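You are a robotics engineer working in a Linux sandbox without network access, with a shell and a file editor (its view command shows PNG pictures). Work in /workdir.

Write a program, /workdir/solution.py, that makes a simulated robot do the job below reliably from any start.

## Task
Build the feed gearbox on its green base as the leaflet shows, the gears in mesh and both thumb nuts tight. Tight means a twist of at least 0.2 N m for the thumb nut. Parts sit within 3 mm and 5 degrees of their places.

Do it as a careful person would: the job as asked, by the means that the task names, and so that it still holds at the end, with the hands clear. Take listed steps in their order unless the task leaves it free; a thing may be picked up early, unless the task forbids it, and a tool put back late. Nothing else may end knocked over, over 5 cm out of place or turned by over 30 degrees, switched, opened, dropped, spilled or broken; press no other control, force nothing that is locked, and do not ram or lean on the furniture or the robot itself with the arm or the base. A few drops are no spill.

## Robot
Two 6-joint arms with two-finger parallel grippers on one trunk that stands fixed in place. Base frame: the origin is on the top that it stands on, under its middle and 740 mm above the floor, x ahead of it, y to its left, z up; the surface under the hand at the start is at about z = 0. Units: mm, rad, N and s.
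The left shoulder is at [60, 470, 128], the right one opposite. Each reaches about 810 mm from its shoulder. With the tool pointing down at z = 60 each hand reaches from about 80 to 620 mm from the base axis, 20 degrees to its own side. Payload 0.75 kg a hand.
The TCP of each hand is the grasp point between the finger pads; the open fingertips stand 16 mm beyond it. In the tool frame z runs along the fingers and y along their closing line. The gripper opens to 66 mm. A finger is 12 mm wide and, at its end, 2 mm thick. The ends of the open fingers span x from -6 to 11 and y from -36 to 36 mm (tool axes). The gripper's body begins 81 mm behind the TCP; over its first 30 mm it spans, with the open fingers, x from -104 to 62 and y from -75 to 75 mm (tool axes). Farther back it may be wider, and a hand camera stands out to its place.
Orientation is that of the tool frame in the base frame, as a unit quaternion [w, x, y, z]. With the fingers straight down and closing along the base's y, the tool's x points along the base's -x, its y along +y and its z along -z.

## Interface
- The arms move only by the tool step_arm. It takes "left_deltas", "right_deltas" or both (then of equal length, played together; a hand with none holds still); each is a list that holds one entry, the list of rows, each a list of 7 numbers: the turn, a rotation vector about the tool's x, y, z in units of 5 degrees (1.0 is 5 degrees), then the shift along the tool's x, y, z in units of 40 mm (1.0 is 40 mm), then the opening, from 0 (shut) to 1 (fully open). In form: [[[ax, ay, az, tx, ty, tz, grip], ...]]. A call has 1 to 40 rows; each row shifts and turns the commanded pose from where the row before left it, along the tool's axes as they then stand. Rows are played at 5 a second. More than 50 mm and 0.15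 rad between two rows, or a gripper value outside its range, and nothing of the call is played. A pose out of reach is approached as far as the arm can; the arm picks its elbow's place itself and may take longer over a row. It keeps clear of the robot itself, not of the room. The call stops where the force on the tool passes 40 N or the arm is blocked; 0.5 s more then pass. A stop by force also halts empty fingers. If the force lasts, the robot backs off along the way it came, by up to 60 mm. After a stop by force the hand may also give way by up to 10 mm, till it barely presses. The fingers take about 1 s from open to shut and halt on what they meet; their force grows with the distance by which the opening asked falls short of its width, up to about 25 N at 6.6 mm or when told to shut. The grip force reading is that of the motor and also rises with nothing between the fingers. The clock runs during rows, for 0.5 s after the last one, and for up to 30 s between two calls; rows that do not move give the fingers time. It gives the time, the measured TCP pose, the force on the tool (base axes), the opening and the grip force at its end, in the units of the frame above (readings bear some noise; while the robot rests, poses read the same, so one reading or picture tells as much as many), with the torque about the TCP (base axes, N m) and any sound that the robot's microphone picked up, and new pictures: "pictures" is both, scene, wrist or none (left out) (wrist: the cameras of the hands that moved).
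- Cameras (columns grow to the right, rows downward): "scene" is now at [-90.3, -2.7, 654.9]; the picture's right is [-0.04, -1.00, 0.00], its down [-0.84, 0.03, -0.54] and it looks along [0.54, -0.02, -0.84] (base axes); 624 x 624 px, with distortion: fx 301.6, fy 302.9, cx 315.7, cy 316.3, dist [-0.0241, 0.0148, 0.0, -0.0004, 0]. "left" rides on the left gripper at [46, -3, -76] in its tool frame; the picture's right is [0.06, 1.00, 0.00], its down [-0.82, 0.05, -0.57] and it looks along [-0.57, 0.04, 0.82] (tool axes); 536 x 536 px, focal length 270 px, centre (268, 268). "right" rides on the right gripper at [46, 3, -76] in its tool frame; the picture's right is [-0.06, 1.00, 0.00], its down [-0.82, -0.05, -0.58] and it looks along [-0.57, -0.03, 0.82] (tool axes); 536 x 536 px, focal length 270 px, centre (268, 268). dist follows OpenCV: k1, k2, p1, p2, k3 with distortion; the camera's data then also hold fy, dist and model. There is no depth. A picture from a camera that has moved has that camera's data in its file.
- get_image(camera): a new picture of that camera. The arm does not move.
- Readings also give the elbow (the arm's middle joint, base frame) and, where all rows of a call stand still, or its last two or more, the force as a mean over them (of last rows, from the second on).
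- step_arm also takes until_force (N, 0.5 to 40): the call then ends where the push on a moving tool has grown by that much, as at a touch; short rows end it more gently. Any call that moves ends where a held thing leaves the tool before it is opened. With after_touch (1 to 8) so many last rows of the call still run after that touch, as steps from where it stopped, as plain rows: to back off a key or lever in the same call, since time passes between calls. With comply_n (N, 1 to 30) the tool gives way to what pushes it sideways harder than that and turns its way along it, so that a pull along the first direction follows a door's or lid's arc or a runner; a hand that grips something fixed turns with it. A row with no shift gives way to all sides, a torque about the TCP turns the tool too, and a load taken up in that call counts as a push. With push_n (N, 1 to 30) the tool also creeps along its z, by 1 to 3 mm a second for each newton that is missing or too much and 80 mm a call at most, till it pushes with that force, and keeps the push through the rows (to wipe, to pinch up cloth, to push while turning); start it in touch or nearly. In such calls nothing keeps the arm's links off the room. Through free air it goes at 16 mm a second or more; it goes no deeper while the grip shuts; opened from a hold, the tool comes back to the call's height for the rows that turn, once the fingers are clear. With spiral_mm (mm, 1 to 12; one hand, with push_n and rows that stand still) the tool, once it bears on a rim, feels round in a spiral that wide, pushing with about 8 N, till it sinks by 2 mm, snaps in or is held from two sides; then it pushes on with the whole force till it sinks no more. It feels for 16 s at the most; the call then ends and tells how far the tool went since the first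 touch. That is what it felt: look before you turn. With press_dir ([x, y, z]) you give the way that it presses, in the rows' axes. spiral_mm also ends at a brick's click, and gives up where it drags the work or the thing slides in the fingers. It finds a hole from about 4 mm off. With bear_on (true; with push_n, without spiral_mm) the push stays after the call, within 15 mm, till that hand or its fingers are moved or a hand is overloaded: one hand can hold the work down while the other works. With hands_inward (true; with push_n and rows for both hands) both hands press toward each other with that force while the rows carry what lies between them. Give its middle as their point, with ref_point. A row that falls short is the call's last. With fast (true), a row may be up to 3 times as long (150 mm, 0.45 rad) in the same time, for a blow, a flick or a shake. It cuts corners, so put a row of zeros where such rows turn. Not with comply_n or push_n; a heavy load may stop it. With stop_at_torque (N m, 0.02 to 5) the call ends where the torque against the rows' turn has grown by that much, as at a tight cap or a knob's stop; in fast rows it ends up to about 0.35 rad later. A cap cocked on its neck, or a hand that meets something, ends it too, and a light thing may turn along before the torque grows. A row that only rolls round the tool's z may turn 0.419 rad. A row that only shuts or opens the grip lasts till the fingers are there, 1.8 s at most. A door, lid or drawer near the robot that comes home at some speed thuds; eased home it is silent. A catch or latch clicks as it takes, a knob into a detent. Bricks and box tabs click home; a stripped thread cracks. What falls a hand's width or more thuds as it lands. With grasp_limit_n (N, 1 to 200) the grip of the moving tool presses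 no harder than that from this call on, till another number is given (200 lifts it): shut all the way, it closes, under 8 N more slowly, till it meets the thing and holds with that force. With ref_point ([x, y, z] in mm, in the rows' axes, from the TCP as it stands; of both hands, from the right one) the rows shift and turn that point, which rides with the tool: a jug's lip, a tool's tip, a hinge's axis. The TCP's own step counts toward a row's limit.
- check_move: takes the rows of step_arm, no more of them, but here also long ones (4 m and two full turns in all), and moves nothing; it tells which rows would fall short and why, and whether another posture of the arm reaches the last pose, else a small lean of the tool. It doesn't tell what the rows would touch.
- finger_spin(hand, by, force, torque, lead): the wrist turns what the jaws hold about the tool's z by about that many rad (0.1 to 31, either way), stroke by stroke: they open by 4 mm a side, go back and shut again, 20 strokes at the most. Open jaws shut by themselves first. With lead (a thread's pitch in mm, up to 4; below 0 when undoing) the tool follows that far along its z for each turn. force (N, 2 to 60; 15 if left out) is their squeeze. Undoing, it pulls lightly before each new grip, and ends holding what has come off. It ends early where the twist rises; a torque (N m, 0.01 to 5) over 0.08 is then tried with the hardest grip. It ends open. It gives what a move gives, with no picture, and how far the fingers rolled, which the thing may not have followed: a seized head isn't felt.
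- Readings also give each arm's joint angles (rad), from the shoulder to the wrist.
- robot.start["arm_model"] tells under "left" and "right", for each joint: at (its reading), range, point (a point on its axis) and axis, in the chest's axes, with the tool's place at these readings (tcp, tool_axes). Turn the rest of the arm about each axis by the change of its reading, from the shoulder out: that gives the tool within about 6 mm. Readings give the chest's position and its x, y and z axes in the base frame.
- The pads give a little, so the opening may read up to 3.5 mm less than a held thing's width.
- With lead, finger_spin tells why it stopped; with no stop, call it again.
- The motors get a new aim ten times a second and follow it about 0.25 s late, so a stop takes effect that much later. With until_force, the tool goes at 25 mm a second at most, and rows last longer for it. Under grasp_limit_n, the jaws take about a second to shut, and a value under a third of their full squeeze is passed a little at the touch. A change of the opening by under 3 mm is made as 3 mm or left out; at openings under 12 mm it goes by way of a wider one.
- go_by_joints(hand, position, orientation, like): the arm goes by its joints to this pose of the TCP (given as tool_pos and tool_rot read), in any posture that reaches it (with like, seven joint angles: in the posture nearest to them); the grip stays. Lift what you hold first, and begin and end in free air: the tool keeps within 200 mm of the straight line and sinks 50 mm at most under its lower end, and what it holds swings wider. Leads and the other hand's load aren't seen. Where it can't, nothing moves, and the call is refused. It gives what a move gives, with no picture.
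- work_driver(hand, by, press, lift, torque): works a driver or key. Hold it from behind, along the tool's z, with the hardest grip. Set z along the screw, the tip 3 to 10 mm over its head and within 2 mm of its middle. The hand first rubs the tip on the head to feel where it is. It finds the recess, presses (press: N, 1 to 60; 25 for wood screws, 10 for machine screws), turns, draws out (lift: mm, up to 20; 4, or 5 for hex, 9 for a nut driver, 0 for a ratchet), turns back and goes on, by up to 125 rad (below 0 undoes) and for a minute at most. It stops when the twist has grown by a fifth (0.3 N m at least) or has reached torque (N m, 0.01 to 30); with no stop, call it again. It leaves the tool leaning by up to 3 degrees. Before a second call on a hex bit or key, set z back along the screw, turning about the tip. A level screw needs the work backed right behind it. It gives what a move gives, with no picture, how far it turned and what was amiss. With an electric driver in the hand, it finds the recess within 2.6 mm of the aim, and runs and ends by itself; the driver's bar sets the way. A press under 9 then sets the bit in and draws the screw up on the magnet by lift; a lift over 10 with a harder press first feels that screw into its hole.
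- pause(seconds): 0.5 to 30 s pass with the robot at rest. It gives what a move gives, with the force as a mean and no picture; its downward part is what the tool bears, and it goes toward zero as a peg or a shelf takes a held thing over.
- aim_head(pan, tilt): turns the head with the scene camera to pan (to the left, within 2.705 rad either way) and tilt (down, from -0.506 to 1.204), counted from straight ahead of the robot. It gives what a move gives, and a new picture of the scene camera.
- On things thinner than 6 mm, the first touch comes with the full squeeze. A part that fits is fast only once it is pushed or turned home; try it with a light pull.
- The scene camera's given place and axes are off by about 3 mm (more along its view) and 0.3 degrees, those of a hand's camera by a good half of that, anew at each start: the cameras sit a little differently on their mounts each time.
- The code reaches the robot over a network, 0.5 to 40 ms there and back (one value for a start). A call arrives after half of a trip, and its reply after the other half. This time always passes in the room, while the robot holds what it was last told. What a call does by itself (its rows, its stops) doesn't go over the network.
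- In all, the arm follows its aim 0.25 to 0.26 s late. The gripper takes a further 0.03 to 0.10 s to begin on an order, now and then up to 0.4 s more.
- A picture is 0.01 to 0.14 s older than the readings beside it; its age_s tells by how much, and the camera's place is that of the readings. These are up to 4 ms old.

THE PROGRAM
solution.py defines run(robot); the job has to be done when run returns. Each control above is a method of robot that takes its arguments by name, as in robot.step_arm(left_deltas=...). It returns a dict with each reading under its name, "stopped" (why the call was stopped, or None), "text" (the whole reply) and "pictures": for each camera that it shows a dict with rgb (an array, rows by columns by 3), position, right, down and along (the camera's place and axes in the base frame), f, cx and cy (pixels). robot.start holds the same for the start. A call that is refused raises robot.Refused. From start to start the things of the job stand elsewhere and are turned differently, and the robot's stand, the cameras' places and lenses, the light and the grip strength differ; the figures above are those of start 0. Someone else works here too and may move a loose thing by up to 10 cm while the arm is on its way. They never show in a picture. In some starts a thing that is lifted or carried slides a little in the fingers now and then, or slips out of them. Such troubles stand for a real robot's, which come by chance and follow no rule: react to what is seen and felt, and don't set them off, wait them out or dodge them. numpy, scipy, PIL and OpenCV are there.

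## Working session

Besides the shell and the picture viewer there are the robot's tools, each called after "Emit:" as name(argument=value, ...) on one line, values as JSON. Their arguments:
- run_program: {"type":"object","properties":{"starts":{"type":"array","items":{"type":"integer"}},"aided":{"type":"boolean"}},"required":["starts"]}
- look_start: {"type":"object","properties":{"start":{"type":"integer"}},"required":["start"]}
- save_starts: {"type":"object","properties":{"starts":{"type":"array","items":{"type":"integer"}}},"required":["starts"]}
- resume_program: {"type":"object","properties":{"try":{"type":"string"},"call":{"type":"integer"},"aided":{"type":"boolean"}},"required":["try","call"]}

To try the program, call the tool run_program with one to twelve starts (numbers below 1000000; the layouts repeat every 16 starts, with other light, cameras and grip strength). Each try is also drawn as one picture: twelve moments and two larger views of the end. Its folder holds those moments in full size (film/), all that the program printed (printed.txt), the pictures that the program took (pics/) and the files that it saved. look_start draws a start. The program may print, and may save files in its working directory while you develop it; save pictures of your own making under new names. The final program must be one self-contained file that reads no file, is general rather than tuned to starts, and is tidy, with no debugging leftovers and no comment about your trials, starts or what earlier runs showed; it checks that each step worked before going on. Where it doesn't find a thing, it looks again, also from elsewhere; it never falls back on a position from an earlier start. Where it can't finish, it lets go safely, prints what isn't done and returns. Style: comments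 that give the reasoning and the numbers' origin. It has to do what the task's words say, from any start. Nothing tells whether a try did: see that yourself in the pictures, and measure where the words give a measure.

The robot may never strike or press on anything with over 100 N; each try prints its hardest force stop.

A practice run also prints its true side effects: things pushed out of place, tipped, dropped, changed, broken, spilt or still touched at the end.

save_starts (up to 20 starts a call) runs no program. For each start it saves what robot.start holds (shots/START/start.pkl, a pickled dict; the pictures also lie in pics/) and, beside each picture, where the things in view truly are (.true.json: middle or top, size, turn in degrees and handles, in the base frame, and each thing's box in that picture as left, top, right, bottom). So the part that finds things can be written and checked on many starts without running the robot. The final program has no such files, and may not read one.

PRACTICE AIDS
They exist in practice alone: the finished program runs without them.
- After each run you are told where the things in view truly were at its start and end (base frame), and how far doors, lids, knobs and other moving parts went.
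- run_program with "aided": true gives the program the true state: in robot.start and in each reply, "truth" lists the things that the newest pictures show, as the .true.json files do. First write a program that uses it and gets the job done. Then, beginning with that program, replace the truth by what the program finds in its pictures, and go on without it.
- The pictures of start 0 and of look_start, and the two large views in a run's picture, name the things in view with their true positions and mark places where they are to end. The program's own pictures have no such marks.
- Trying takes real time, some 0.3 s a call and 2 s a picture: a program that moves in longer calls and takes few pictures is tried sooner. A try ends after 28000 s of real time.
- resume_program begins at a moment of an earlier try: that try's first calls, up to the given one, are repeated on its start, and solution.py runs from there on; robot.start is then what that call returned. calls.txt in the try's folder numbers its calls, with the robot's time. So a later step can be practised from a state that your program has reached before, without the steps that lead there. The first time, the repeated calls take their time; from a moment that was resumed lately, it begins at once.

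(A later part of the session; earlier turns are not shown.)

```bash
cd /workdir; cat src/p5_room.py src/p6_survey.py src/p7_bench.py
```

```text
# ======================================================================================
# The room that the hands move in: what stands where, and routes that keep clear of it.
# ======================================================================================

# The least height of the TCP on a detour and its greatest distance from the shoulder, in mm.
DETOURS = [(0, 900), (120, 900), (160, 900), (160, 520), (210, 450), (210, 330), (280, 330)]
# How far a detour's ends are moved ahead and toward the shoulder, to get round the head's pole.
SIDESTEPS = [(0, 0), (50, 0), (0, 60), (110, 0), (60, 60)]


class Thing:
    def __init__(self, kind, frame, kinds=None):
        self.become(kind, frame, kinds)

    def become(self, kind, frame, kinds=None):
        self.kind, self.pose, self.shape = kind, frame, SHAPES[kind]
        self.kinds = kinds or (kind,)       # what it may be, as long as no hand camera has seen it
        self.size = np.linalg.norm(self.shape.corners(), axis=1).max()

    @property
    def middle(self):
        return carry(self.pose, self.shape.corners()[:, 2].max() / 2 * UP)

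    @property
    def tumbled(self):
        return lean_of(self.pose) > 38 * DEG


def clearance(things, points):
    """Distance of each point from the nearest thing or the table, up to 40 mm."""
    flat = points.reshape(-1, 3)
    nearest = np.minimum(flat[:, 2], 40.0)
    for thing in things:
        close = ((flat - thing.pose[:3, 3]) ** 2).sum(1) < (thing.size + 40) ** 2
        if close.any():
            nearest[close] = np.minimum(nearest[close], thing.shape.distance(carry(inverse(thing.pose), flat[close])))
    return nearest.reshape(points.shape[:-1])


def room_for_hand(things, tools, gap, load=None):
    """The least room to spare (mm) for the hand, and the points of its load, at each tool pose."""
    points, needs = hand_points(gap)
    if load is not None:
        points, needs = np.vstack([points, load]), np.r_[needs, np.ones(len(load))]
    return (clearance(things, points @ tools[..., :3, :3].swapaxes(-1, -2) + tools[..., None, :3, 3]) - needs).min(-1)


def within_reach(arm, tools):
    """Readings for these true poses, and whether they keep off the joints' limits, the
    stretched elbow and the straight wrist, where the arm can't be steered."""
    angles, reached = arm.angles_for(tools)
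    inside = ((angles > arm.limits[0] + 0.15) & (angles < arm.limits[1] - 0.15)).all(-1)
    return angles, reached & inside & (angles[..., 2] > 0.45) & (angles[..., 4] > 0.3)


def route(arm, things, goal):
    """Readings that lead to the goal's: straight across if that is clear by 15 mm (or by what
    the ends have), else by way of points higher up, nearer to the shoulder or farther from the pole."""
    both = np.array([arm.angles, goal])
    ends, gap = arm.true_tool(both), max(arm.gap, arm.opening)
    load = carry(arm.hold, arm.part.shape.corners()) if arm.part else None
    spare = room_for_hand(things, ends, gap, load)
    best = np.inf, None
    for (ahead, inward), (height, farthest) in itertools.product(SIDESTEPS, DETOURS):
        vias = ends.copy()
        vias[:, 0, 3] += ahead
        outward = (vias[:, :3, 3] - arm.shoulder) * [1, 1, 0]
        reach = np.linalg.norm(outward, axis=1, keepdims=True)
        vias[:, :3, 3] -= unit(outward) * np.maximum(reach - farthest, inward * (reach > 280))
        vias[:, 2, 3] = np.maximum(vias[:, 2, 3], height)
        (first, last), reached = arm.angles_for(vias, both)
        if not reached.all():
            continue
        legs = [leg for leg in [(arm.angles, first), (first, last), (last, goal)] if np.abs(leg[1] - leg[0]).max() > 3e-3]
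        path = np.vstack([arm.arc(*leg) for leg in legs] or [goal])
        tools = arm.true_tool(np.vstack([path, (path + np.vstack([arm.angles, path[:-1]])) / 2]))
        away = np.linalg.norm(tools[:, None, :3, 3] - ends[:, :3, 3], axis=2)
        lack = (np.minimum((spare + 0.2 * away).min(1) - 2, 15) - room_for_hand(things, tools, gap, load)).max()
        best = min(best, (lack, path), key=lambda option: option[0])
        if lack <= 0:
            break
    if best[0] > 8:
        raise Trouble(f"the {arm.side} hand has no clear way")
    return best[1]


class Trouble(Exception):
    """Something that a step could not overcome."""


def first_of(options, complaint):
    for option in options:
        return option
    raise Trouble(complaint)


# ======================================================================================
# The survey: the head camera's picture, redrawn as a chart of the table from above.
# It tells where things are within about 5 mm; the hand cameras then identify and measure.
# ======================================================================================

class Chart:
    CELL, LEVEL = 2.0, 12.0                 # mm a cell; the height at which it is true to scale
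    CORNER, CELLS = np.array([-60.0, -560.0]), (560, 350)   # the area that the hands reach

    def __init__(self, view):
        self.view = view
        cells = np.stack(np.meshgrid(np.arange(self.CELLS[1]), np.arange(self.CELLS[0])), -1)
        logs = np.log(cv2.GaussianBlur(view.rgb, (0, 0), 0.7) + 6)
        # The palest seventh of the picture is the white wall and the leaflet: that sets white.
        logs -= np.median(logs[logs.min(2) > np.percentile(logs.min(2), 85)], 0)
        red, green, blue = cv2.split(view.sample(logs, view.project(self.place(cells))))
        # Against white, the table reads about 0.22 red, 0.4 yellow and -0.4 bright; the pale
        # boards 0.1, 0.2 and -0.1; steel and paper 0 and 0; the base -0.33 red.
        self.red, self.yellow, self.bright = red - green, green - blue, green
        self.free = np.uint8(view.shows(view.project(self.place(cells))))

    def place(self, cells):
        flat = self.CORNER + self.CELL * np.asarray(cells)
        return np.concatenate([flat, np.full(flat.shape[:-1] + (1,), self.LEVEL)], -1)

    def cell(self, points):
        """The cells in which points of any height appear."""
        return (self.view.on_level(self.view.project(points), self.LEVEL)[..., :2] - self.CORNER) / self.CELL

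    def raised(self, cell, height):
        return self.view.on_level(self.view.project(self.place(cell)), height)

    def strike(self, thing):
        """Takes what a known thing covers out of the search."""
        cells = self.cell(carry(thing.pose, thing.shape.corners()))
        hull = cv2.convexHull(np.clip(cells, -2000, 2000).astype(np.int32))
        cv2.polylines(cv2.fillConvexPoly(self.free, hull, 0), [hull], True, 0, 5)

    def best_box(self, feature, length, width, height, yaws, sides=(0, 1, 2, 3)):
        """The rectangle whose inside outdoes the strips along these sides by most: (contrast, pose)."""
        feature = cv2.resize(np.where(self.free, feature, np.median(feature)).astype(np.float32), None,
                             fx=0.5, fy=0.5, interpolation=cv2.INTER_AREA)
        long, wide, strip, best = round(length / 4), round(width / 4), 3, (-np.inf, None)
        for yaw in yaws:
            matrix = cv2.getRotationMatrix2D((feature.shape[1] / 2, feature.shape[0] / 2), yaw / DEG, 1)
            matrix[:, 2] += 170 - np.array(feature.shape[::-1]) / 2
            turned = cv2.warpAffine(feature, matrix, (340, 340), borderValue=float(np.median(feature)))
            ends, flanks = cv2.blur(turned, (strip, wide)), cv2.blur(turned, (long, strip))
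            strips = [np.roll(flanks, (wide + strip) // 2 + 1, 0), np.roll(ends, (long + strip) // 2 + 1, 1),
                      np.roll(ends, -((long + strip) // 2 + 1), 1), np.roll(flanks, -((wide + strip) // 2 + 1), 0)]
            strips = np.array([strips[side] for side in sides])
            contrast = cv2.blur(turned, (long, wide)) - (strips.max(0) + strips.mean(0)) / 2
            y, x = np.unravel_index(contrast.argmax(), contrast.shape)
            if contrast[y, x] > best[0]:
                cell = 2 * cv2.invertAffineTransform(matrix) @ [x, y, 1] + 0.5
                best = contrast[y, x], upright(self.raised(cell, height) * [1, 1, 0], yaw)
        return best

    def spots(self, feature, radius, least):
        """Cells at which a disc of this radius outdoes its surround, as (contrast, cell), best first."""
        distance = np.hypot(*np.mgrid[-22:23, -22:23]) * self.CELL
        disc, ring = distance < radius, (distance > radius + 5) & (distance < radius + 13)
        contrast = cv2.filter2D(np.float32(feature * self.free), -1, disc / disc.sum() - ring / ring.sum())
        peaks = np.argwhere((contrast == ndimage.maximum_filter(contrast, int(radius) + 3)) & (contrast > least))
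        return sorted(((contrast[y, x], np.array([x, y])) for y, x in peaks), key=lambda spot: -spot[0])

    def ground(self, layer):
        """What the table would read without the small parts: its median over 110 mm."""
        usual = np.median(layer[self.free > 0])
        levels = np.uint8(ramp(np.where(self.free, layer, usual), -2, 1) * 255)
        return np.maximum(cv2.medianBlur(levels, 55) / 85 - 2, usual - 0.1)

    def find_large(self, kind):
        """The rough pose of the base, the leaflet, the plate, the rack or the board, or None."""
        neutral = ramp(np.abs(self.red) + np.abs(self.yellow), 0.3, 0.08) * ramp(self.bright, -0.9, -0.6)
        pale = np.clip(self.bright - self.yellow - self.red, -1.1, -0.25)
        half_turn = np.arange(-180, 0, 4) * DEG
        search, least = {
            "base": ((ramp(self.red, 0, -0.2), 220, 90, 15, half_turn), 0.4),
            "leaflet": ((neutral, 420, 24, 0, np.arange(-140, -38, 3) * DEG, (0, 1, 2)), 0.3),
            "plate": ((neutral, 214, 40, 27, half_turn), 0.35),
            "board": ((pale, 210, 150, 10, half_turn), 0.2),
            "rack": ((pale, 170, 120, 18, half_turn), 0.15)}[kind]
        contrast, frame = self.best_box(*search)
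        if contrast < least:
            return None
        return frame @ pose([0, -12 * (kind == "leaflet"), REST_TOP * (kind == "plate")])

    def measure(self, kind, rough, others=()):
        return self.view.locate(SHAPES[kind], spun(rough, [-2 * DEG, 0, 2 * DEG]),
                                spread([6, 6, 0.1], [0.05, 0.05, 3]), 12, others, (2, 1.5, 1.5))

    def yellowest(self, points):
        cells = np.clip(self.cell(points).astype(int), 0, np.array(self.CELLS[::-1]) - 1)
        return ndimage.maximum_filter(cv2.blur(self.yellow, (3, 3)), 7)[cells[:, 1], cells[:, 0]].mean()

    def find_small(self):
        """Spots that may be small parts, as (the kinds that it may be, likeliest first; cell)."""
        red, yellow, bright = (layer - self.ground(layer) for layer in (self.red, self.yellow, self.bright))
        steel = np.maximum(ramp(self.yellow + self.red, 0.16, 0.06), ramp(bright, -0.4, -0.8))
        found = []
        for kinds, feature, radius, least in [
                (("collar",), ramp(red - np.maximum(yellow, 0) / 2, 0.05, 0.25), 9, 0.3),
                (("pinion", "bush"), ramp(yellow, 0.1, 0.45), 12, 0.25),
                (("output gear", "double gear"), steel, 26, 0.6),
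                (("nut", "shaft"), steel, 12, 0.4)]:
            for _, cell in self.spots(feature, radius, least):
                if all(np.linalg.norm(cell - other) * self.CELL > (34 if "gear" in names[0] else 20)
                       for names, other in found):
                    found.append((kinds, cell))
        # Of the two large wheels the double gear is the brighter, though glare can deceive.
        wheels = [k for k, (kinds, _) in enumerate(found) if "gear" in kinds[0]]
        shine = cv2.blur(self.bright, (17, 17))
        if wheels:
            brightest = max(wheels, key=lambda k: shine[tuple(found[k][1][::-1])])
            found[brightest] = found[brightest][0][::-1], found[brightest][1]
        return found

    def changes(self, earlier):
        """Cells at which something small has come or gone since an earlier chart, the clearest first."""
        steps = [self.red - earlier.red, self.yellow - earlier.yellow, (self.bright - earlier.bright) / 2]
        change = sum(np.abs(cv2.blur(step - np.median(step), (3, 3))) for step in steps)
        return [cell for _, cell in self.spots(np.minimum(change, 0.5), 11, 0.08)]


def ramp(values, zero, one):
    return np.clip((values - zero) / (one - zero), 0, 1)


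# ======================================================================================
# The bench: both arms, and all that is known about the things on the table.
# ======================================================================================

class Bench:
    def __init__(self, robot):
        self.robot = robot
        self.arms = [Arm(robot, "left"), Arm(robot, "right")]
        self.robot_parts = [Thing("pole", pose())] + [Thing("foot", pose(arm.shoulder * [1, 1, 0])) for arm in self.arms]
        self.large = {}         # base, leaflet, rack, board, the plate and its rest
        self.loose = []         # small parts that are not built in
        self.fitted = []        # parts on the base
        self.slots = list(SLOTS)    # places in the rack that no hand camera has looked at yet
        self.identified = []    # loose parts that a hand camera has seen
        self.dismissed = []     # spots at which it saw none
        self.suspects = []      # where a part that has fallen may be
        self.fallen = set()     # the kinds of which one has fallen
        self.failed_grips = []
        self.chart = None

    @property
    def base(self):
        return self.large["base"]

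    def things(self, *without):
        everything = self.robot_parts + list(self.large.values()) + self.loose + self.fitted
        return [thing for thing in everything if thing not in without]

    def near(self, point, *without):
        """The things about a point that may hide edges, as (shape, pose)."""
        return [(thing.shape, thing.pose) for thing in self.things(*without, *self.robot_parts)
                if np.linalg.norm(thing.pose[:3, 3] - point) < 140]

    def travel(self, arm, target, **options):
        goal, reached = arm.angles_for(target)
        if not reached:
            raise Trouble(f"the {arm.side} hand can't reach its goal")
        arm.follow(route(arm, self.things(), goal), **options)

    def park(self, arm):
        """Folds the arm ahead of its own foot, clear of the other arm and the head camera's view."""
        berth, here = (pose(arm.shoulder * [1, 1, 0] + 230 * heading(bearing) + 215 * UP, hand_axes(bearing))
                       for bearing in (0.0, arm.bearing(arm.tool[:3, 3])))
        if np.linalg.norm(arm.tool[:3, 3] - berth[:3, 3]) > 60:
            # Before the first survey nothing is known, so the hand draws in before it swings.
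            for target in [berth] if self.large else [here, berth]:
                self.travel(arm, target)

    # ---------------------------------------------------------------- the survey

    def survey(self, pan=0.0, tilt=1.0):
        """Looks over the whole table and renews what is known about everything not built in."""
        for arm in self.arms:
            self.park(arm)
        chart = Chart(View(self.robot.aim_head(pan=pan, tilt=tilt)["pictures"]["scene"]))
        for thing in self.robot_parts:
            chart.strike(thing)
        for arm in self.arms:
            if arm.lost:
                self.suspect(chart, *arm.lost)
            arm.lost = None
        self.chart = chart
        taken = [part.kind for part in self.fitted + [arm.part for arm in self.arms] if part]
        for kind in ("leaflet", "base", "plate"):
            if kind not in taken:
                self.renew(chart, kind)
            if kind in self.large:
                chart.strike(self.large[kind])
        if "plate" in self.large and "rest" not in self.large:
            self.large["rest"] = Thing("rest", self.large["plate"].pose @ pose([0, 0, -REST_TOP]))
        bare = chart.free.copy()
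        for kind in ("board", "rack"):
            self.renew(chart, kind)
            if kind in self.large:
                chart.strike(self.large[kind])
        chart.free = bare
        rack = self.large.get("rack")
        self.loose = self.identified + [Thing(kind, rack.pose @ pose(place)) for kind, place in self.slots if rack]
        for thing in self.loose + self.fitted:
            chart.strike(thing)
        spotted = [self.interpret(chart, kinds, cell) for kinds, cell in chart.find_small()]
        self.loose += [thing for thing in spotted
                       if all(np.linalg.norm(thing.middle - spot) > 12 for spot in self.dismissed)]

    def suspect(self, chart, part, point):
        """Lists where a part may have come to rest that slipped out at this point: where it was
        taken from, wherever the table has changed since, and under the point."""
        changed_spots = [self.interpret(chart, (part.kind,), cell) for cell in chart.changes(self.chart)]
        self.suspects = [part] + [thing for thing in changed_spots if np.linalg.norm(thing.middle - part.middle) > 20
                                  and np.linalg.norm((thing.middle - point)[:2]) < 200][:3]
        self.suspects.append(Thing(part.kind, pose([*point[:2], self.support(point)])))
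        self.fallen.add(part.kind)
        trace("suspects", None, (), [t.pose[:3, 3].astype(int).tolist() for t in self.suspects])

    def renew(self, chart, kind):
        """Keeps a large thing's pose while its edges are still there, else searches for it."""
        known = self.large.get(kind)
        hiding = [(thing.shape, thing.pose) for thing in self.fitted]
        if known:
            check = chart.measure(kind, known.pose, hiding)
            if check.score > 0.6 * known.score:
                if np.linalg.norm((check.pose - known.pose)[:2, 3]) > 6:
                    self.move(known, check.pose)
                return
        rough = chart.find_large(kind)
        if rough is None:
            return
        sighting = chart.measure(kind, rough)
        either = spun(sighting.pose, [0, np.pi])
        # The base's yellow label and the rack's brass bushes tell which way round they stand.
        marks = {"base": LABEL, "rack": [place for name, place in SLOTS if name == "bush"]}.get(kind)
        if known or marks is None:
            frame = min(either, key=lambda f: abs(wrap(yaw_of(f) - yaw_of(known.pose if known else rough))))
        else:
            frame = max(either, key=lambda f: chart.yellowest(carry(f, marks)))
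        if not known:
            self.large[kind] = Thing(kind, frame)
            self.large[kind].score = sighting.score
        elif sighting.score > check.score + 0.1:
            self.move(known, frame)

    def move(self, thing, frame):
        """Notes a thing's new pose. The base is not fixed to the table; what is built on it goes along."""
        change = frame @ inverse(thing.pose)
        for moved in [thing] + self.fitted * (thing.kind == "base"):
            moved.pose = change @ moved.pose
            moved.pose[:3, :3] = square_axes(moved.pose[:3, :3])

    def interpret(self, chart, kinds, cell):
        """The thing that a spot of the chart stands for. No part's visible middle is over 15 mm high."""
        middle = min(SHAPES[kinds[0]].corners()[:, 2].max() * 0.6, 15)
        level = self.support(chart.raised(cell, middle + 5), 8)
        return Thing(kinds[0], pose(chart.raised(cell, level + middle) - middle * UP), kinds)

    def support(self, point, margin=0.0):
        """The height of what a small part at this point would stand on."""
        for kind, top in [("base", BASE_TOP), ("rack", RACK_TOP), ("rest", REST_TOP), ("board", BOARD_TOP)]:
            if kind in self.large:
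                thing = self.large[kind]
                if thing.shape.distance(carry(inverse(thing.pose), [[point[0], point[1], top / 2]]))[0] < margin:
                    return top
        return 0.0

    # ---------------------------------------------------------------- calibration

    def calibrate(self, arm, wanted=6):
        """The readings are off by degrees, mostly through the joints' zeros. Pictures of the
        base from postures as unlike as possible tell those errors; the fingers tell the mount's."""
        centre = carry(self.base.pose, [0, 0, BASE_TOP])
        mounts, taken = [], []
        for _ in range(2 * wanted):
            # The first pictures are taken from afar, where the errors can't make the hand touch.
            far = len(arm.sightings) < 2
            tools = np.array([aimed(arm, centre, arm.bearing(centre) + yaw * DEG, tilt * DEG, distance)
                              for yaw in range(-120, 121, 15) for tilt in (-15, 0, 15, 30)
                              for distance in ([320, 360] if far else [230, 270])])
            angles, good = within_reach(arm, tools)
            good &= room_for_hand(self.things(), tools, FULL_GAP) > (30 if far else 20)
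            # The fingers hide least of the base where it lies across the picture.
            merit = np.abs(tools[:, :3, 1] @ self.base.pose[:3, 0]) * (2 if far else 0.3)
            if taken:
                merit += np.linalg.norm((angles[:, None] - taken) * [1, 2, 2, 1, 1, 0.5], axis=2).min(1)
            choice = np.where(good, merit, -1).argmax()
            if not good[choice]:
                break
            self.travel(arm, tools[choice], pictures="wrist")
            taken.append(angles[choice])
            view = arm.look()
            change, score = arm.check_mount(view)
            mounts += [change] if score > 0.5 else []
            starts = [self.base.pose, Chart(view).find_large("base")]
            sighting = clearest(view.fit(self.base.shape, upright(start[:3, 3] + lift * UP, self.base_yaw(start)),
                                         spread(40, 8), reaches=(12, 9, 6, 4, 3, 2, 1.5, 1.5))
                                for start in starts if start is not None for lift in (-12, 0, 12))
            trace(f"calibrate {arm.side}", view, [(self.base.shape, sighting.pose)], sighting.score,
                  change_between(self.base.pose, sighting.pose) * [1, 1, 1, 57, 57, 57], change[:3], score)
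            if sighting.score > 0.55:
                arm.learn(view, sighting, self.base.pose, spread(0.1, 0.02))
            if len(arm.sightings) == wanted:
                break
        if len(arm.sightings) < 3 or not mounts:
            raise Trouble(f"the {arm.side} hand's camera could not make out the base")
        arm.set_mount(np.median(mounts, 0))
        self.park(arm)

    def base_yaw(self, frame):
        return yaw_of(self.base.pose) + wrap(yaw_of(frame) - yaw_of(self.base.pose), np.pi)


def aimed(arm, point, yaw, tilt, distance):
    """A tool pose whose camera sees the point at this distance, in the strip of its picture
    that the fingers leave free, which lies 12 degrees from the tool's axis."""
    axes = hand_axes(yaw, tilt)
    return pose(point - axes @ (arm.mount[:3, 3] + distance * np.array([-np.sin(0.21), 0, np.cos(0.21)])), axes)
```

```bash
cd /workdir; cat src/p8_grips.py src/p9_handling.py
```

```text
# ======================================================================================
# Grips: how the fingers stand to a part, chosen to suit both where it lies and where it goes.
# ======================================================================================

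# Width between the pads, and the height on the part's axis of the pinch, which lies 6 mm
# above the fingertips. Each height keeps the tips about 3 mm over what lies below them.
GRIPS = {"shaft": (12, 50), "double gear": (31.5, 21.5), "pinion": (20, 22), "collar": (19, 9.5),
         "output gear": (55.5, 9), "plate": (36, 8.5), "bush": (23, 17.5), "nut": (27, 12.5)}
TILTS = np.array([0, 10, -10, 20, -20, 30, -30, 40, -40]) * DEG
# To stand a part up or lay it over, the hand leans one way to take it and the other way to put it down.
TURNING_TILTS = np.outer([20, 30, 40, 45, 50, 60, 70, 90, 130, 135, 140], [1, -1]).ravel() * DEG
LOOK_HEIGHT = 50.0      # from so far above its grip the hand camera sees a part clear of the fingers


def pinch_point(kind):
    """The pads' middle lies 1.5 mm off the tool's axis, but a nut has to turn about that axis."""
    return np.array([0.0 if kind == "nut" else 1.5, 0.0, 10.0])


def grip_pose(kind, yaw, tilt):
    """The tool's pose in the part's frame."""
    axes = hand_axes(yaw, tilt)
    lowest_corner = 6 * np.cos(tilt) + 5 * abs(np.sin(tilt))
    return pose((GRIPS[kind][1] + max(lowest_corner - 6, 0)) * UP - axes @ pinch_point(kind), axes)


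def yaws_for(kind):
    """The hand's yaws in the part's frame. On teeth, each pad bridges a gap and rests on two."""
    count, first = {"plate": (2, 0), "double gear": (14, 0), "output gear": (26, 0.5)}.get(kind, (24, 0))
    return (np.arange(count) + first) * 2 * np.pi / count


def clear_of_floor(tools, part):
    """The tool poses, raised where the fingertips would come within 2.5 mm of what the part rests on."""
    floor = carry(part.pose, part.shape.corners())[:, 2].min()
    tips = (tools[:, 2] @ [[-2, 7], [0, 0], [16, 16], [1, 1]]).min(1)
    return tools + np.maximum(floor + 2.5 - tips, 0)[:, None, None] * np.outer([0, 0, 1, 0], [0, 0, 0, 1])


def open_gap(kind, side_room):
    return min(GRIPS[kind][0] + 2 * side_room, FULL_GAP)


def ease(arm, things, tools, gap, rise, least=0.0):
    """How well the arm can work at each tool pose and up to `rise` mm above it: the room to spare
    up to 8 mm, less a charge for a leaning hand and awkward joints; minus infinity where it can't."""
    column = np.repeat(tools[:, None], 4, 1)
    column[..., 2, 3] += np.linspace(0, rise, 4)
    value = np.full(len(tools), -np.inf)
    tilt, slant = np.arccos(np.clip(-tools[:, 2, 2], -1, 1)), np.abs(tools[:, 2, 1])
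    good = (tilt < 75 * DEG) & (slant < 0.4)
    if good.any():
        angles, reached = within_reach(arm, column[good][:, [0, -1]])
        angles = angles[reached.all(1)]
        good[good] = reached.all(1)
    if good.any():
        room = room_for_hand(things, column[good], gap)
        awkward = (0.4 * np.abs(angles[..., 5]) + 4 * np.maximum(np.abs(angles[..., 5]) - 2.3, 0)
                   + np.abs(angles[..., 3]) + 8 * np.maximum(np.abs(angles[..., 2] - 1.55) - 0.75, 0)).max(1)
        # The room under the fingertips is small by design, so it only has to be there.
        merit = 4 * np.minimum(room[:, 0], 1.5) + np.minimum(room[:, 1:].min(1), 8)
        value[good] = np.where(room.min(1) > least, merit - awkward - 3 * tilt[good] - 30 * slant[good], -np.inf)
    return value


class Place:
    """Where a part is to be set down, on the table or in the frame of the base, and how far
    above that it first meets the rim or the tip that guides it."""

    def __init__(self, kind, frame, base=None, depth=0.0):
        self.kind, self.frame, self.base, self.depth = kind, frame, base, depth
        self.rise = depth + 24      # the height from which the hand looks before it comes down

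    @property
    def pose(self):
        return self.base.pose @ self.frame if self.base else self.frame

    def tilts(self, part):
        """The tilts of the grips that may take this part here. A nut is turned by rolling the wrist."""
        if part.tumbled:
            return TURNING_TILTS
        return TILTS[:1] if self.kind == "nut" and self.base else TILTS


def turned_like(frame, other):
    """The frame, turned about its own axis to the other's yaw."""
    return pose(frame[:3, 3], swing(other[:3, 2], frame[:3, 2]) @ other[:3, :3])


def sight(view, kind, expected, doubt, reach, others):
    """Finds a part within `reach` mm of its expected pose, whichever way its teeth stand."""
    shape = SHAPES[kind]
    yaws = np.arange(4) * np.pi / 2 / shape.teeth if shape.teeth else (0.0,)
    found = view.locate(shape, spun(expected, yaws), doubt, reach, others)
    if kind == "double gear":
        # The large wheel fits after every tooth, but the small one only after half a turn.
        turned = spun(found.pose, np.arange(13) * np.pi / 13)
        best = max(turned, key=lambda frame: view.agreement(frame, *view.visible_edges(shape, frame, others)))
        found = view.fit(shape, best, doubt, others, turned_like(expected, best), best[:3, 3], (2, 1.5, 1.5))
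    return found


# ======================================================================================
# Handling: finding a part, picking it up and setting it down.
# ======================================================================================

class Handler(Bench):
    def merit(self, arm, things, tools, gap, rise, least=0.0):
        """The ease of these tool poses. Those within about 40 mm and 40 degrees of one that has failed come last."""
        return ease(arm, things, tools, gap, rise, least) - sum(
            15 * np.exp(-(((tools - failed) / [1, 1, 1, 40]) ** 2).sum((1, 2))) for failed in self.failed_grips)

    @contextlib.contextmanager
    def trying(self, tool):
        """Notes a tool pose as failed, unless what is tried with it runs through."""
        self.failed_grips.append(tool)
        yield
        self.failed_grips.pop()

    def plan(self, part, place, arms=None, without=None):
        """The best way to take the part to the place, as (merit, arm, tool pose at the part), or None."""
        if part.tumbled and place.base:
            return None
        tilts = place.tilts(part)
        grips = np.array([grip_pose(part.kind, yaw, tilt) for tilt in tilts for yaw in yaws_for(part.kind)])
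        tools, best = clear_of_floor(part.pose @ grips, part), None
        for arm in arms or self.arms:
            take = self.merit(arm, self.things(without), tools, open_gap(part.kind, 7), LOOK_HEIGHT)
            if np.isinf(take).all():
                continue
            give = self.merit(arm, self.things(part, without), place.pose @ grips, open_gap(part.kind, 4), place.rise, -1)
            # A hand that is already over the part should not turn far from where it has measured.
            if arms:
                take -= 3 * np.linalg.norm(turn_vector(tools[:, :3, :3] @ arm.tool[:3, :3].T), axis=1)
            merit = take.reshape(len(tilts), -1) + give.reshape(len(tilts), -1).max(1, keepdims=True)
            if np.isfinite(merit.max()) and (best is None or merit.max() > best[0]):
                best = merit.max(), arm, tools[merit.argmax()]
        return best

    def stages(self, part, place):
        """Where the part may be taken next on its way to the place, the most direct first: there,
        upright on the table, or, if it has tumbled, on its side so that it can then be stood up."""
        yield place
        spots = list(itertools.islice(self.free_spots(part, place), 25))
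        yield from spots
        for spot in spots[:12:3] if part.tumbled else []:
            for bearing in np.arange(8) * np.pi / 4:
                lying = Place(part.kind, resting(part.kind, spot.pose[:3, 3], np.pi / 2, bearing))
                if self.plan(Thing(part.kind, lying.pose), spot, without=part):
                    yield lying

    def free_spots(self, part, place):
        """Free places on the table from which a hand can take the part to the place, best first."""
        spots = np.array([[x, y, 0.0] for x in range(100, 501, 25) for y in range(-300, 301, 25)])
        room = np.min([thing.shape.distance(carry(inverse(thing.pose), spots + 5 * UP)) for thing in self.things(part)], 0)
        room -= SHAPES[part.kind].corners()[:, 0].max()
        first, second = (min(self.arms, key=lambda arm: np.linalg.norm(arm.shoulder - frame[:3, 3]))
                         for frame in (part.pose, place.pose))
        stretch = sum(np.maximum(np.linalg.norm(spots - arm.shoulder * [1, 1, 0], axis=1) - 520, 0) for arm in (first, second))
        detour = np.linalg.norm(spots - place.pose[:3, 3], axis=1)
        for k in np.argsort(0.3 * stretch + 0.03 * detour - np.minimum(room, 45))[:40]:
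            spot = Place(part.kind, upright(spots[k], yaw_of(self.base.pose)))
            if room[k] > 18 and self.plan(Thing(part.kind, spot.pose), place):
                yield spot

    # ---------------------------------------------------------------- picking up

    def examine(self, arm, part, reach):
        """Measures a loose part in the hand camera's picture and settles what it is and how it lies."""
        view, others = arm.look(), self.near(part.middle, part)
        found = {kind: self.find_resting(view, arm, part, kind, reach, others) for kind in part.kinds}
        kind = max(found, key=lambda name: evidence(found[name], found.values()))
        trace(f"examine {kind}", view, [(SHAPES[kind], found[kind].pose, others)], *[x for k, s in found.items() for x in (k, s.score, s.count)], found[kind].pose[:3, 3], lean_of(found[kind].pose) / DEG, truly(kind, found[kind].pose))
        self.forget(part)
        if found[kind].score < (0.55 if lean_of(found[kind].pose) > 10 * DEG else 0.47):
            self.dismissed.append(part.middle)
            return False
        part.become(kind, found[kind].pose)
        self.note_loose(part)
        return True

    def find_resting(self, view, arm, part, kind, reach, others):
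        """A part of this kind about where the given one is thought to be: standing level, leaning
        on an edge or tumbled over. Each reading has to beat the plainest one by a margin, as more
        freedom always fits a little better."""
        shape, middle = SHAPES[kind], part.middle
        radius = shape.corners()[:, 0].max()
        around = [self.support(middle + (radius + 6) * heading(angle)) for angle in np.arange(12) * np.pi / 6]
        level = part.pose[2, 3] if kind in ("shaft", "plate") and not part.tumbled else self.support(middle)
        frames = {height: upright([*middle[:2], height], yaw_of(part.pose)) for height in {level, *around}}
        tries = [(0.05 * (height != level), sight(view, kind, frame, spread([10, 10, 0.8], [1, 1, 10]), reach, others))
                 for height, frame in frames.items()]
        if kind == "plate":
            tries.append((0.1, view.locate(shape, [upright([*middle[:2], REST_TOP / 2], yaw_of(part.pose))],
                                           spread([10, 10, 6], 5), reach, others, (12, 9, 6, 4, 3, 2, 1.5, 1.5))))
        elif np.ptp(around) and kind != "shaft":
            # The rim rests on the lower level and the underside on the edge of the higher one.
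            # The few edges of a small round part tell its lean much less surely than teeth do.
            downhill = sum((max(around) - height) * heading(k * np.pi / 6) for k, height in enumerate(around))
            for lean in np.array([12, 20, 30]) * DEG:
                frame = resting(kind, [*middle[:2], min(around)], lean, np.arctan2(downhill[1], downhill[0]))
                tries.append((0.06 if shape.teeth else 0.18,
                              sight(view, kind, frame, spread([10, 10, 2], [4, 4, 10]), reach, others)))
        found = best_after_margins(tries)
        if kind in TUMBLES and (kind in self.fallen or part.tumbled or found.score < 0.6):
            # Where both ends are alike, the top is the one that is easier to lean the hand toward.
            top = part.pose[:3, 2] if part.tumbled else arm.shoulder - middle
            bearings = np.arctan2(top[1], top[0]) + np.arange(-9, 9) * (10 if len(TUMBLES[kind]) == 1 else 20) * DEG
            ways = [found] + [
                view.locate(shape, [resting(kind, [*middle[:2], height], lean * DEG, bearing)
                                    for bearing in (bearings if lean < 180 else [0])],
                            spread([10, 10, 1], [1.5, 1.5, 10]), reach, others, (5, 4, 3, 2, 1.5, 1.5))
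                for lean in TUMBLES[kind] for height in {self.support(middle), *around}]
            trace("ways", None, (), [(round(lean_of(w.pose) / DEG), round(w.score, 2), w.count) for w in ways])
            found = max(ways, key=lambda sighting: evidence(sighting, ways))
        return found

    def inspect(self, part):
        """Looks at a part from wherever a hand has room."""
        options = []
        for arm in self.arms:
            tools = np.array([aimed(arm, part.middle, yaw * DEG, tilt * DEG, distance)
                              for yaw in range(0, 360, 30) for tilt in (0, 20) for distance in (170, 210)])
            merit = self.merit(arm, self.things(), tools, FULL_GAP, 0, 10)
            options.append((merit.max(), arm, tools[merit.argmax()]))
        merit, arm, tool = max(options, key=lambda option: option[0])
        if np.isinf(merit):
            self.forget(part)
            return self.dismissed.append(part.middle)
        arm.opening = FULL_GAP
        with self.trying(tool):
            self.travel(arm, tool, pictures="wrist")
        self.examine(arm, part, 30)

    def pick_up(self, part, place):
        """Takes the part in a grip that suits the place. Returns the arm, or None if the hand
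        camera shows that the survey was wrong about the part."""
        _, arm, tool = self.plan(part, place)
        arm.opening = open_gap(part.kind, 7)
        with self.trying(tool):
            self.travel(arm, shifted(tool, LOOK_HEIGHT * UP), pictures="wrist")
        found = self.examine(arm, part, 30 if part.kind in self.fallen else 16) and part.kind == place.kind
        # A second look, from just over the part, has to bear out the one that the hand was aimed by.
        for _ in range(3):
            plan = found and self.plan(part, place, [arm])
            if not plan:
                break
            planned, tool = part.pose, plan[2]
            change = change_between(arm.tool, tool)
            if np.linalg.norm(change[3:]) > 20 * DEG or np.hypot(*change[:2]) > 25:
                with self.trying(tool):
                    self.travel(arm, shifted(tool, LOOK_HEIGHT * UP))
            arm.follow(arm.line(shifted(tool, 24 * UP), 10), pictures="wrist")
            found = self.examine(arm, part, 5)
            if found and np.linalg.norm((part.pose - planned)[:3, 3]) < 6 and part.pose[:3, 2] @ planned[:3, 2] > 0.96:
                seen = part.pose if part.kind == "plate" else turned_like(part.pose, planned)
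                with self.trying(tool):
                    self.close_on(arm, part, seen @ inverse(planned) @ tool)
                self.forget(part)
                arm.lift(LOOK_HEIGHT, pictures="wrist")
                self.check_hold(arm, arm.look())
                return arm
            arm.lift(LOOK_HEIGHT - 24)
        return None

    def close_on(self, arm, part, tool):
        """Lowers the open fingers round the part, to this tool pose, and closes them."""
        arm.come_down(tool, (8, 0), within=1.1)
        if np.linalg.norm(arm.miss(tool)[:3]) > 4:
            raise Trouble(f"the {arm.side} hand did not get down to the {part.kind}")
        arm.grip(0)
        trace("closed", None, (), arm.gap, arm.miss(tool)[:3])
        # The pads give a little, so the opening reads up to 3.5 mm less than the width.
        if not -4 < arm.gap - GRIPS[part.kind][0] < 2:
            raise Trouble(f"the fingers closed to {arm.gap} mm, which is not the {part.kind}'s width")
        arm.part, arm.hold = part, inverse(arm.tool) @ part.pose
        arm.hold[1, 3] -= carry(arm.hold, GRIPS[part.kind][1] * UP)[1]    # closing has centred it
        arm.first_hold = arm.hold

    def forget(self, part):
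        """Takes a part off all the lists of what lies about."""
        rack = self.large.get("rack")
        self.slots = [(kind, place) for kind, place in self.slots
                      if not rack or kind != part.kind or np.linalg.norm(carry(rack.pose, place) - part.pose[:3, 3]) > 10]
        self.large = {kind: thing for kind, thing in self.large.items() if thing is not part}
        self.loose, self.identified, self.suspects = ([thing for thing in things if thing is not part]
                                                      for things in (self.loose, self.identified, self.suspects))

    def note_loose(self, part):
        """Notes a part that has been seen from close by, in place of whatever was guessed to be there."""
        for thing in list(self.loose):
            if part.shape.distance(carry(inverse(part.pose), [thing.middle]))[0] < 6:
                self.forget(thing)
        self.suspects = []
        if part.kind == "plate":
            self.large["plate"] = part
        else:
            self.loose.append(part)
            self.identified.append(part)

    def check_hold(self, arm, view):
        """Measures where the part sits in the fingers. As a rule it is where it was taken. It can
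        also sink between the pads or swivel, but such a reading has to fit clearly better."""
        shape, axes, taken = arm.part.shape, arm.tool[:3, :3], arm.tool @ arm.first_hold
        pinch = carry(arm.tool, pinch_point(arm.part.kind))
        others, reaches = self.near(pinch), (5, 3, 2, 1.5, 1.5)
        found = steady = view.fit(shape, arm.tool @ arm.hold, spread([1, 0.4, 0.8], [0.6, 0.8, 2], axes),
                                  others, taken, pinch, reaches)
        sunk = clearest(view.fit(shape, shifted(taken, -drop * UP), spread([0.6, 0.6, 5], [0.8, 0.8, 2]),
                                 others, None, pinch, reaches) for drop in (2, 5, 8, 12, 16))
        if sunk.score > steady.score + 0.025 and (taken - sunk.pose)[2, 3] > 2.3:
            found = sunk
        if found.score < 0.6:
            starts = [changed(taken, np.r_[axes @ [x, 0, z], axes[:, 1] * swivel * DEG], pinch)
                      for x, z, swivel in itertools.product((-4, 0, 4), (0, 5), (-14, 0, 14))]
            swivelled = clearest(view.fit(shape, start, spread([3, 0.4, 3], [1.5, 8, 4], axes),
                                          others, None, pinch, (8, *reaches)) for start in starts)
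            if swivelled.score > found.score + 0.15:
                found = swivelled
        trace(f"hold {arm.part.kind}", view, [(shape, found.pose, others)], steady.score, found.score, "SLID" * (found is not steady), change_between(arm.first_hold, inverse(arm.tool) @ found.pose, pinch_point(arm.part.kind)) * [1, 1, 1, 57, 57, 57], arm.gap, truly(arm.part.kind, found.pose))
        if found.score < 0.3:
            raise Trouble(f"the {arm.part.kind} can't be made out in the fingers")
        arm.hold = inverse(arm.tool) @ found.pose
        if found is not steady:
            arm.first_hold = arm.hold

    # ---------------------------------------------------------------- setting down

    def best_yaw(self, arm, place, yaws):
        """The most convenient of these yaws for the held part at the place, or None if none will do."""
        tools = spun(place.pose, yaws) @ inverse(arm.hold)
        merit = self.merit(arm, self.things(), tools, open_gap(place.kind, 4), place.rise, -2.5)
        return yaws[merit.argmax()] if np.isfinite(merit.max()) else None

    def bring(self, arm, place, yaws):
        """Carries the part over its place, turned by one of these yaws, which it returns."""
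        yaw = self.best_yaw(arm, place, yaws)
        if yaw is None:
            raise Trouble("the hand can't set it down in this grip")
        tool = place.pose @ upright([0, 0, 0], yaw) @ inverse(arm.hold)
        self.travel(arm, shifted(tool, place.rise * UP), pictures="wrist")
        return yaw

    def set_aside(self, arm, place):
        """Puts the part on the table. The soft arm presses with about 2 N for the last 5 mm."""
        goal = place.pose @ upright([0, 0, 0], self.bring(arm, place, yaws_for(place.kind)))
        with contextlib.suppress(Trouble):      # it has to be put down however it is held
            self.check_hold(arm, arm.look())
        arm.follow(arm.line(shifted(goal, 6 * UP) @ inverse(arm.hold), 8))
        arm.follow(arm.line(shifted(goal, -5 * UP) @ inverse(arm.hold), 2), rest=2)
        part, arm.part = arm.part, None
        part.pose = shifted(goal, ((arm.tool @ arm.hold) - goal)[:3, 3] * [1, 1, 0])
        trace("set aside", None, (), (arm.tool @ arm.hold)[:3, 3], goal[:3, 3], lean_of(goal) / DEG, np.arccos(-arm.tool[2, 2]) / DEG)
        self.note_loose(part)
        arm.grip(open_gap(part.kind, 4))
        arm.lift(LOOK_HEIGHT)
```

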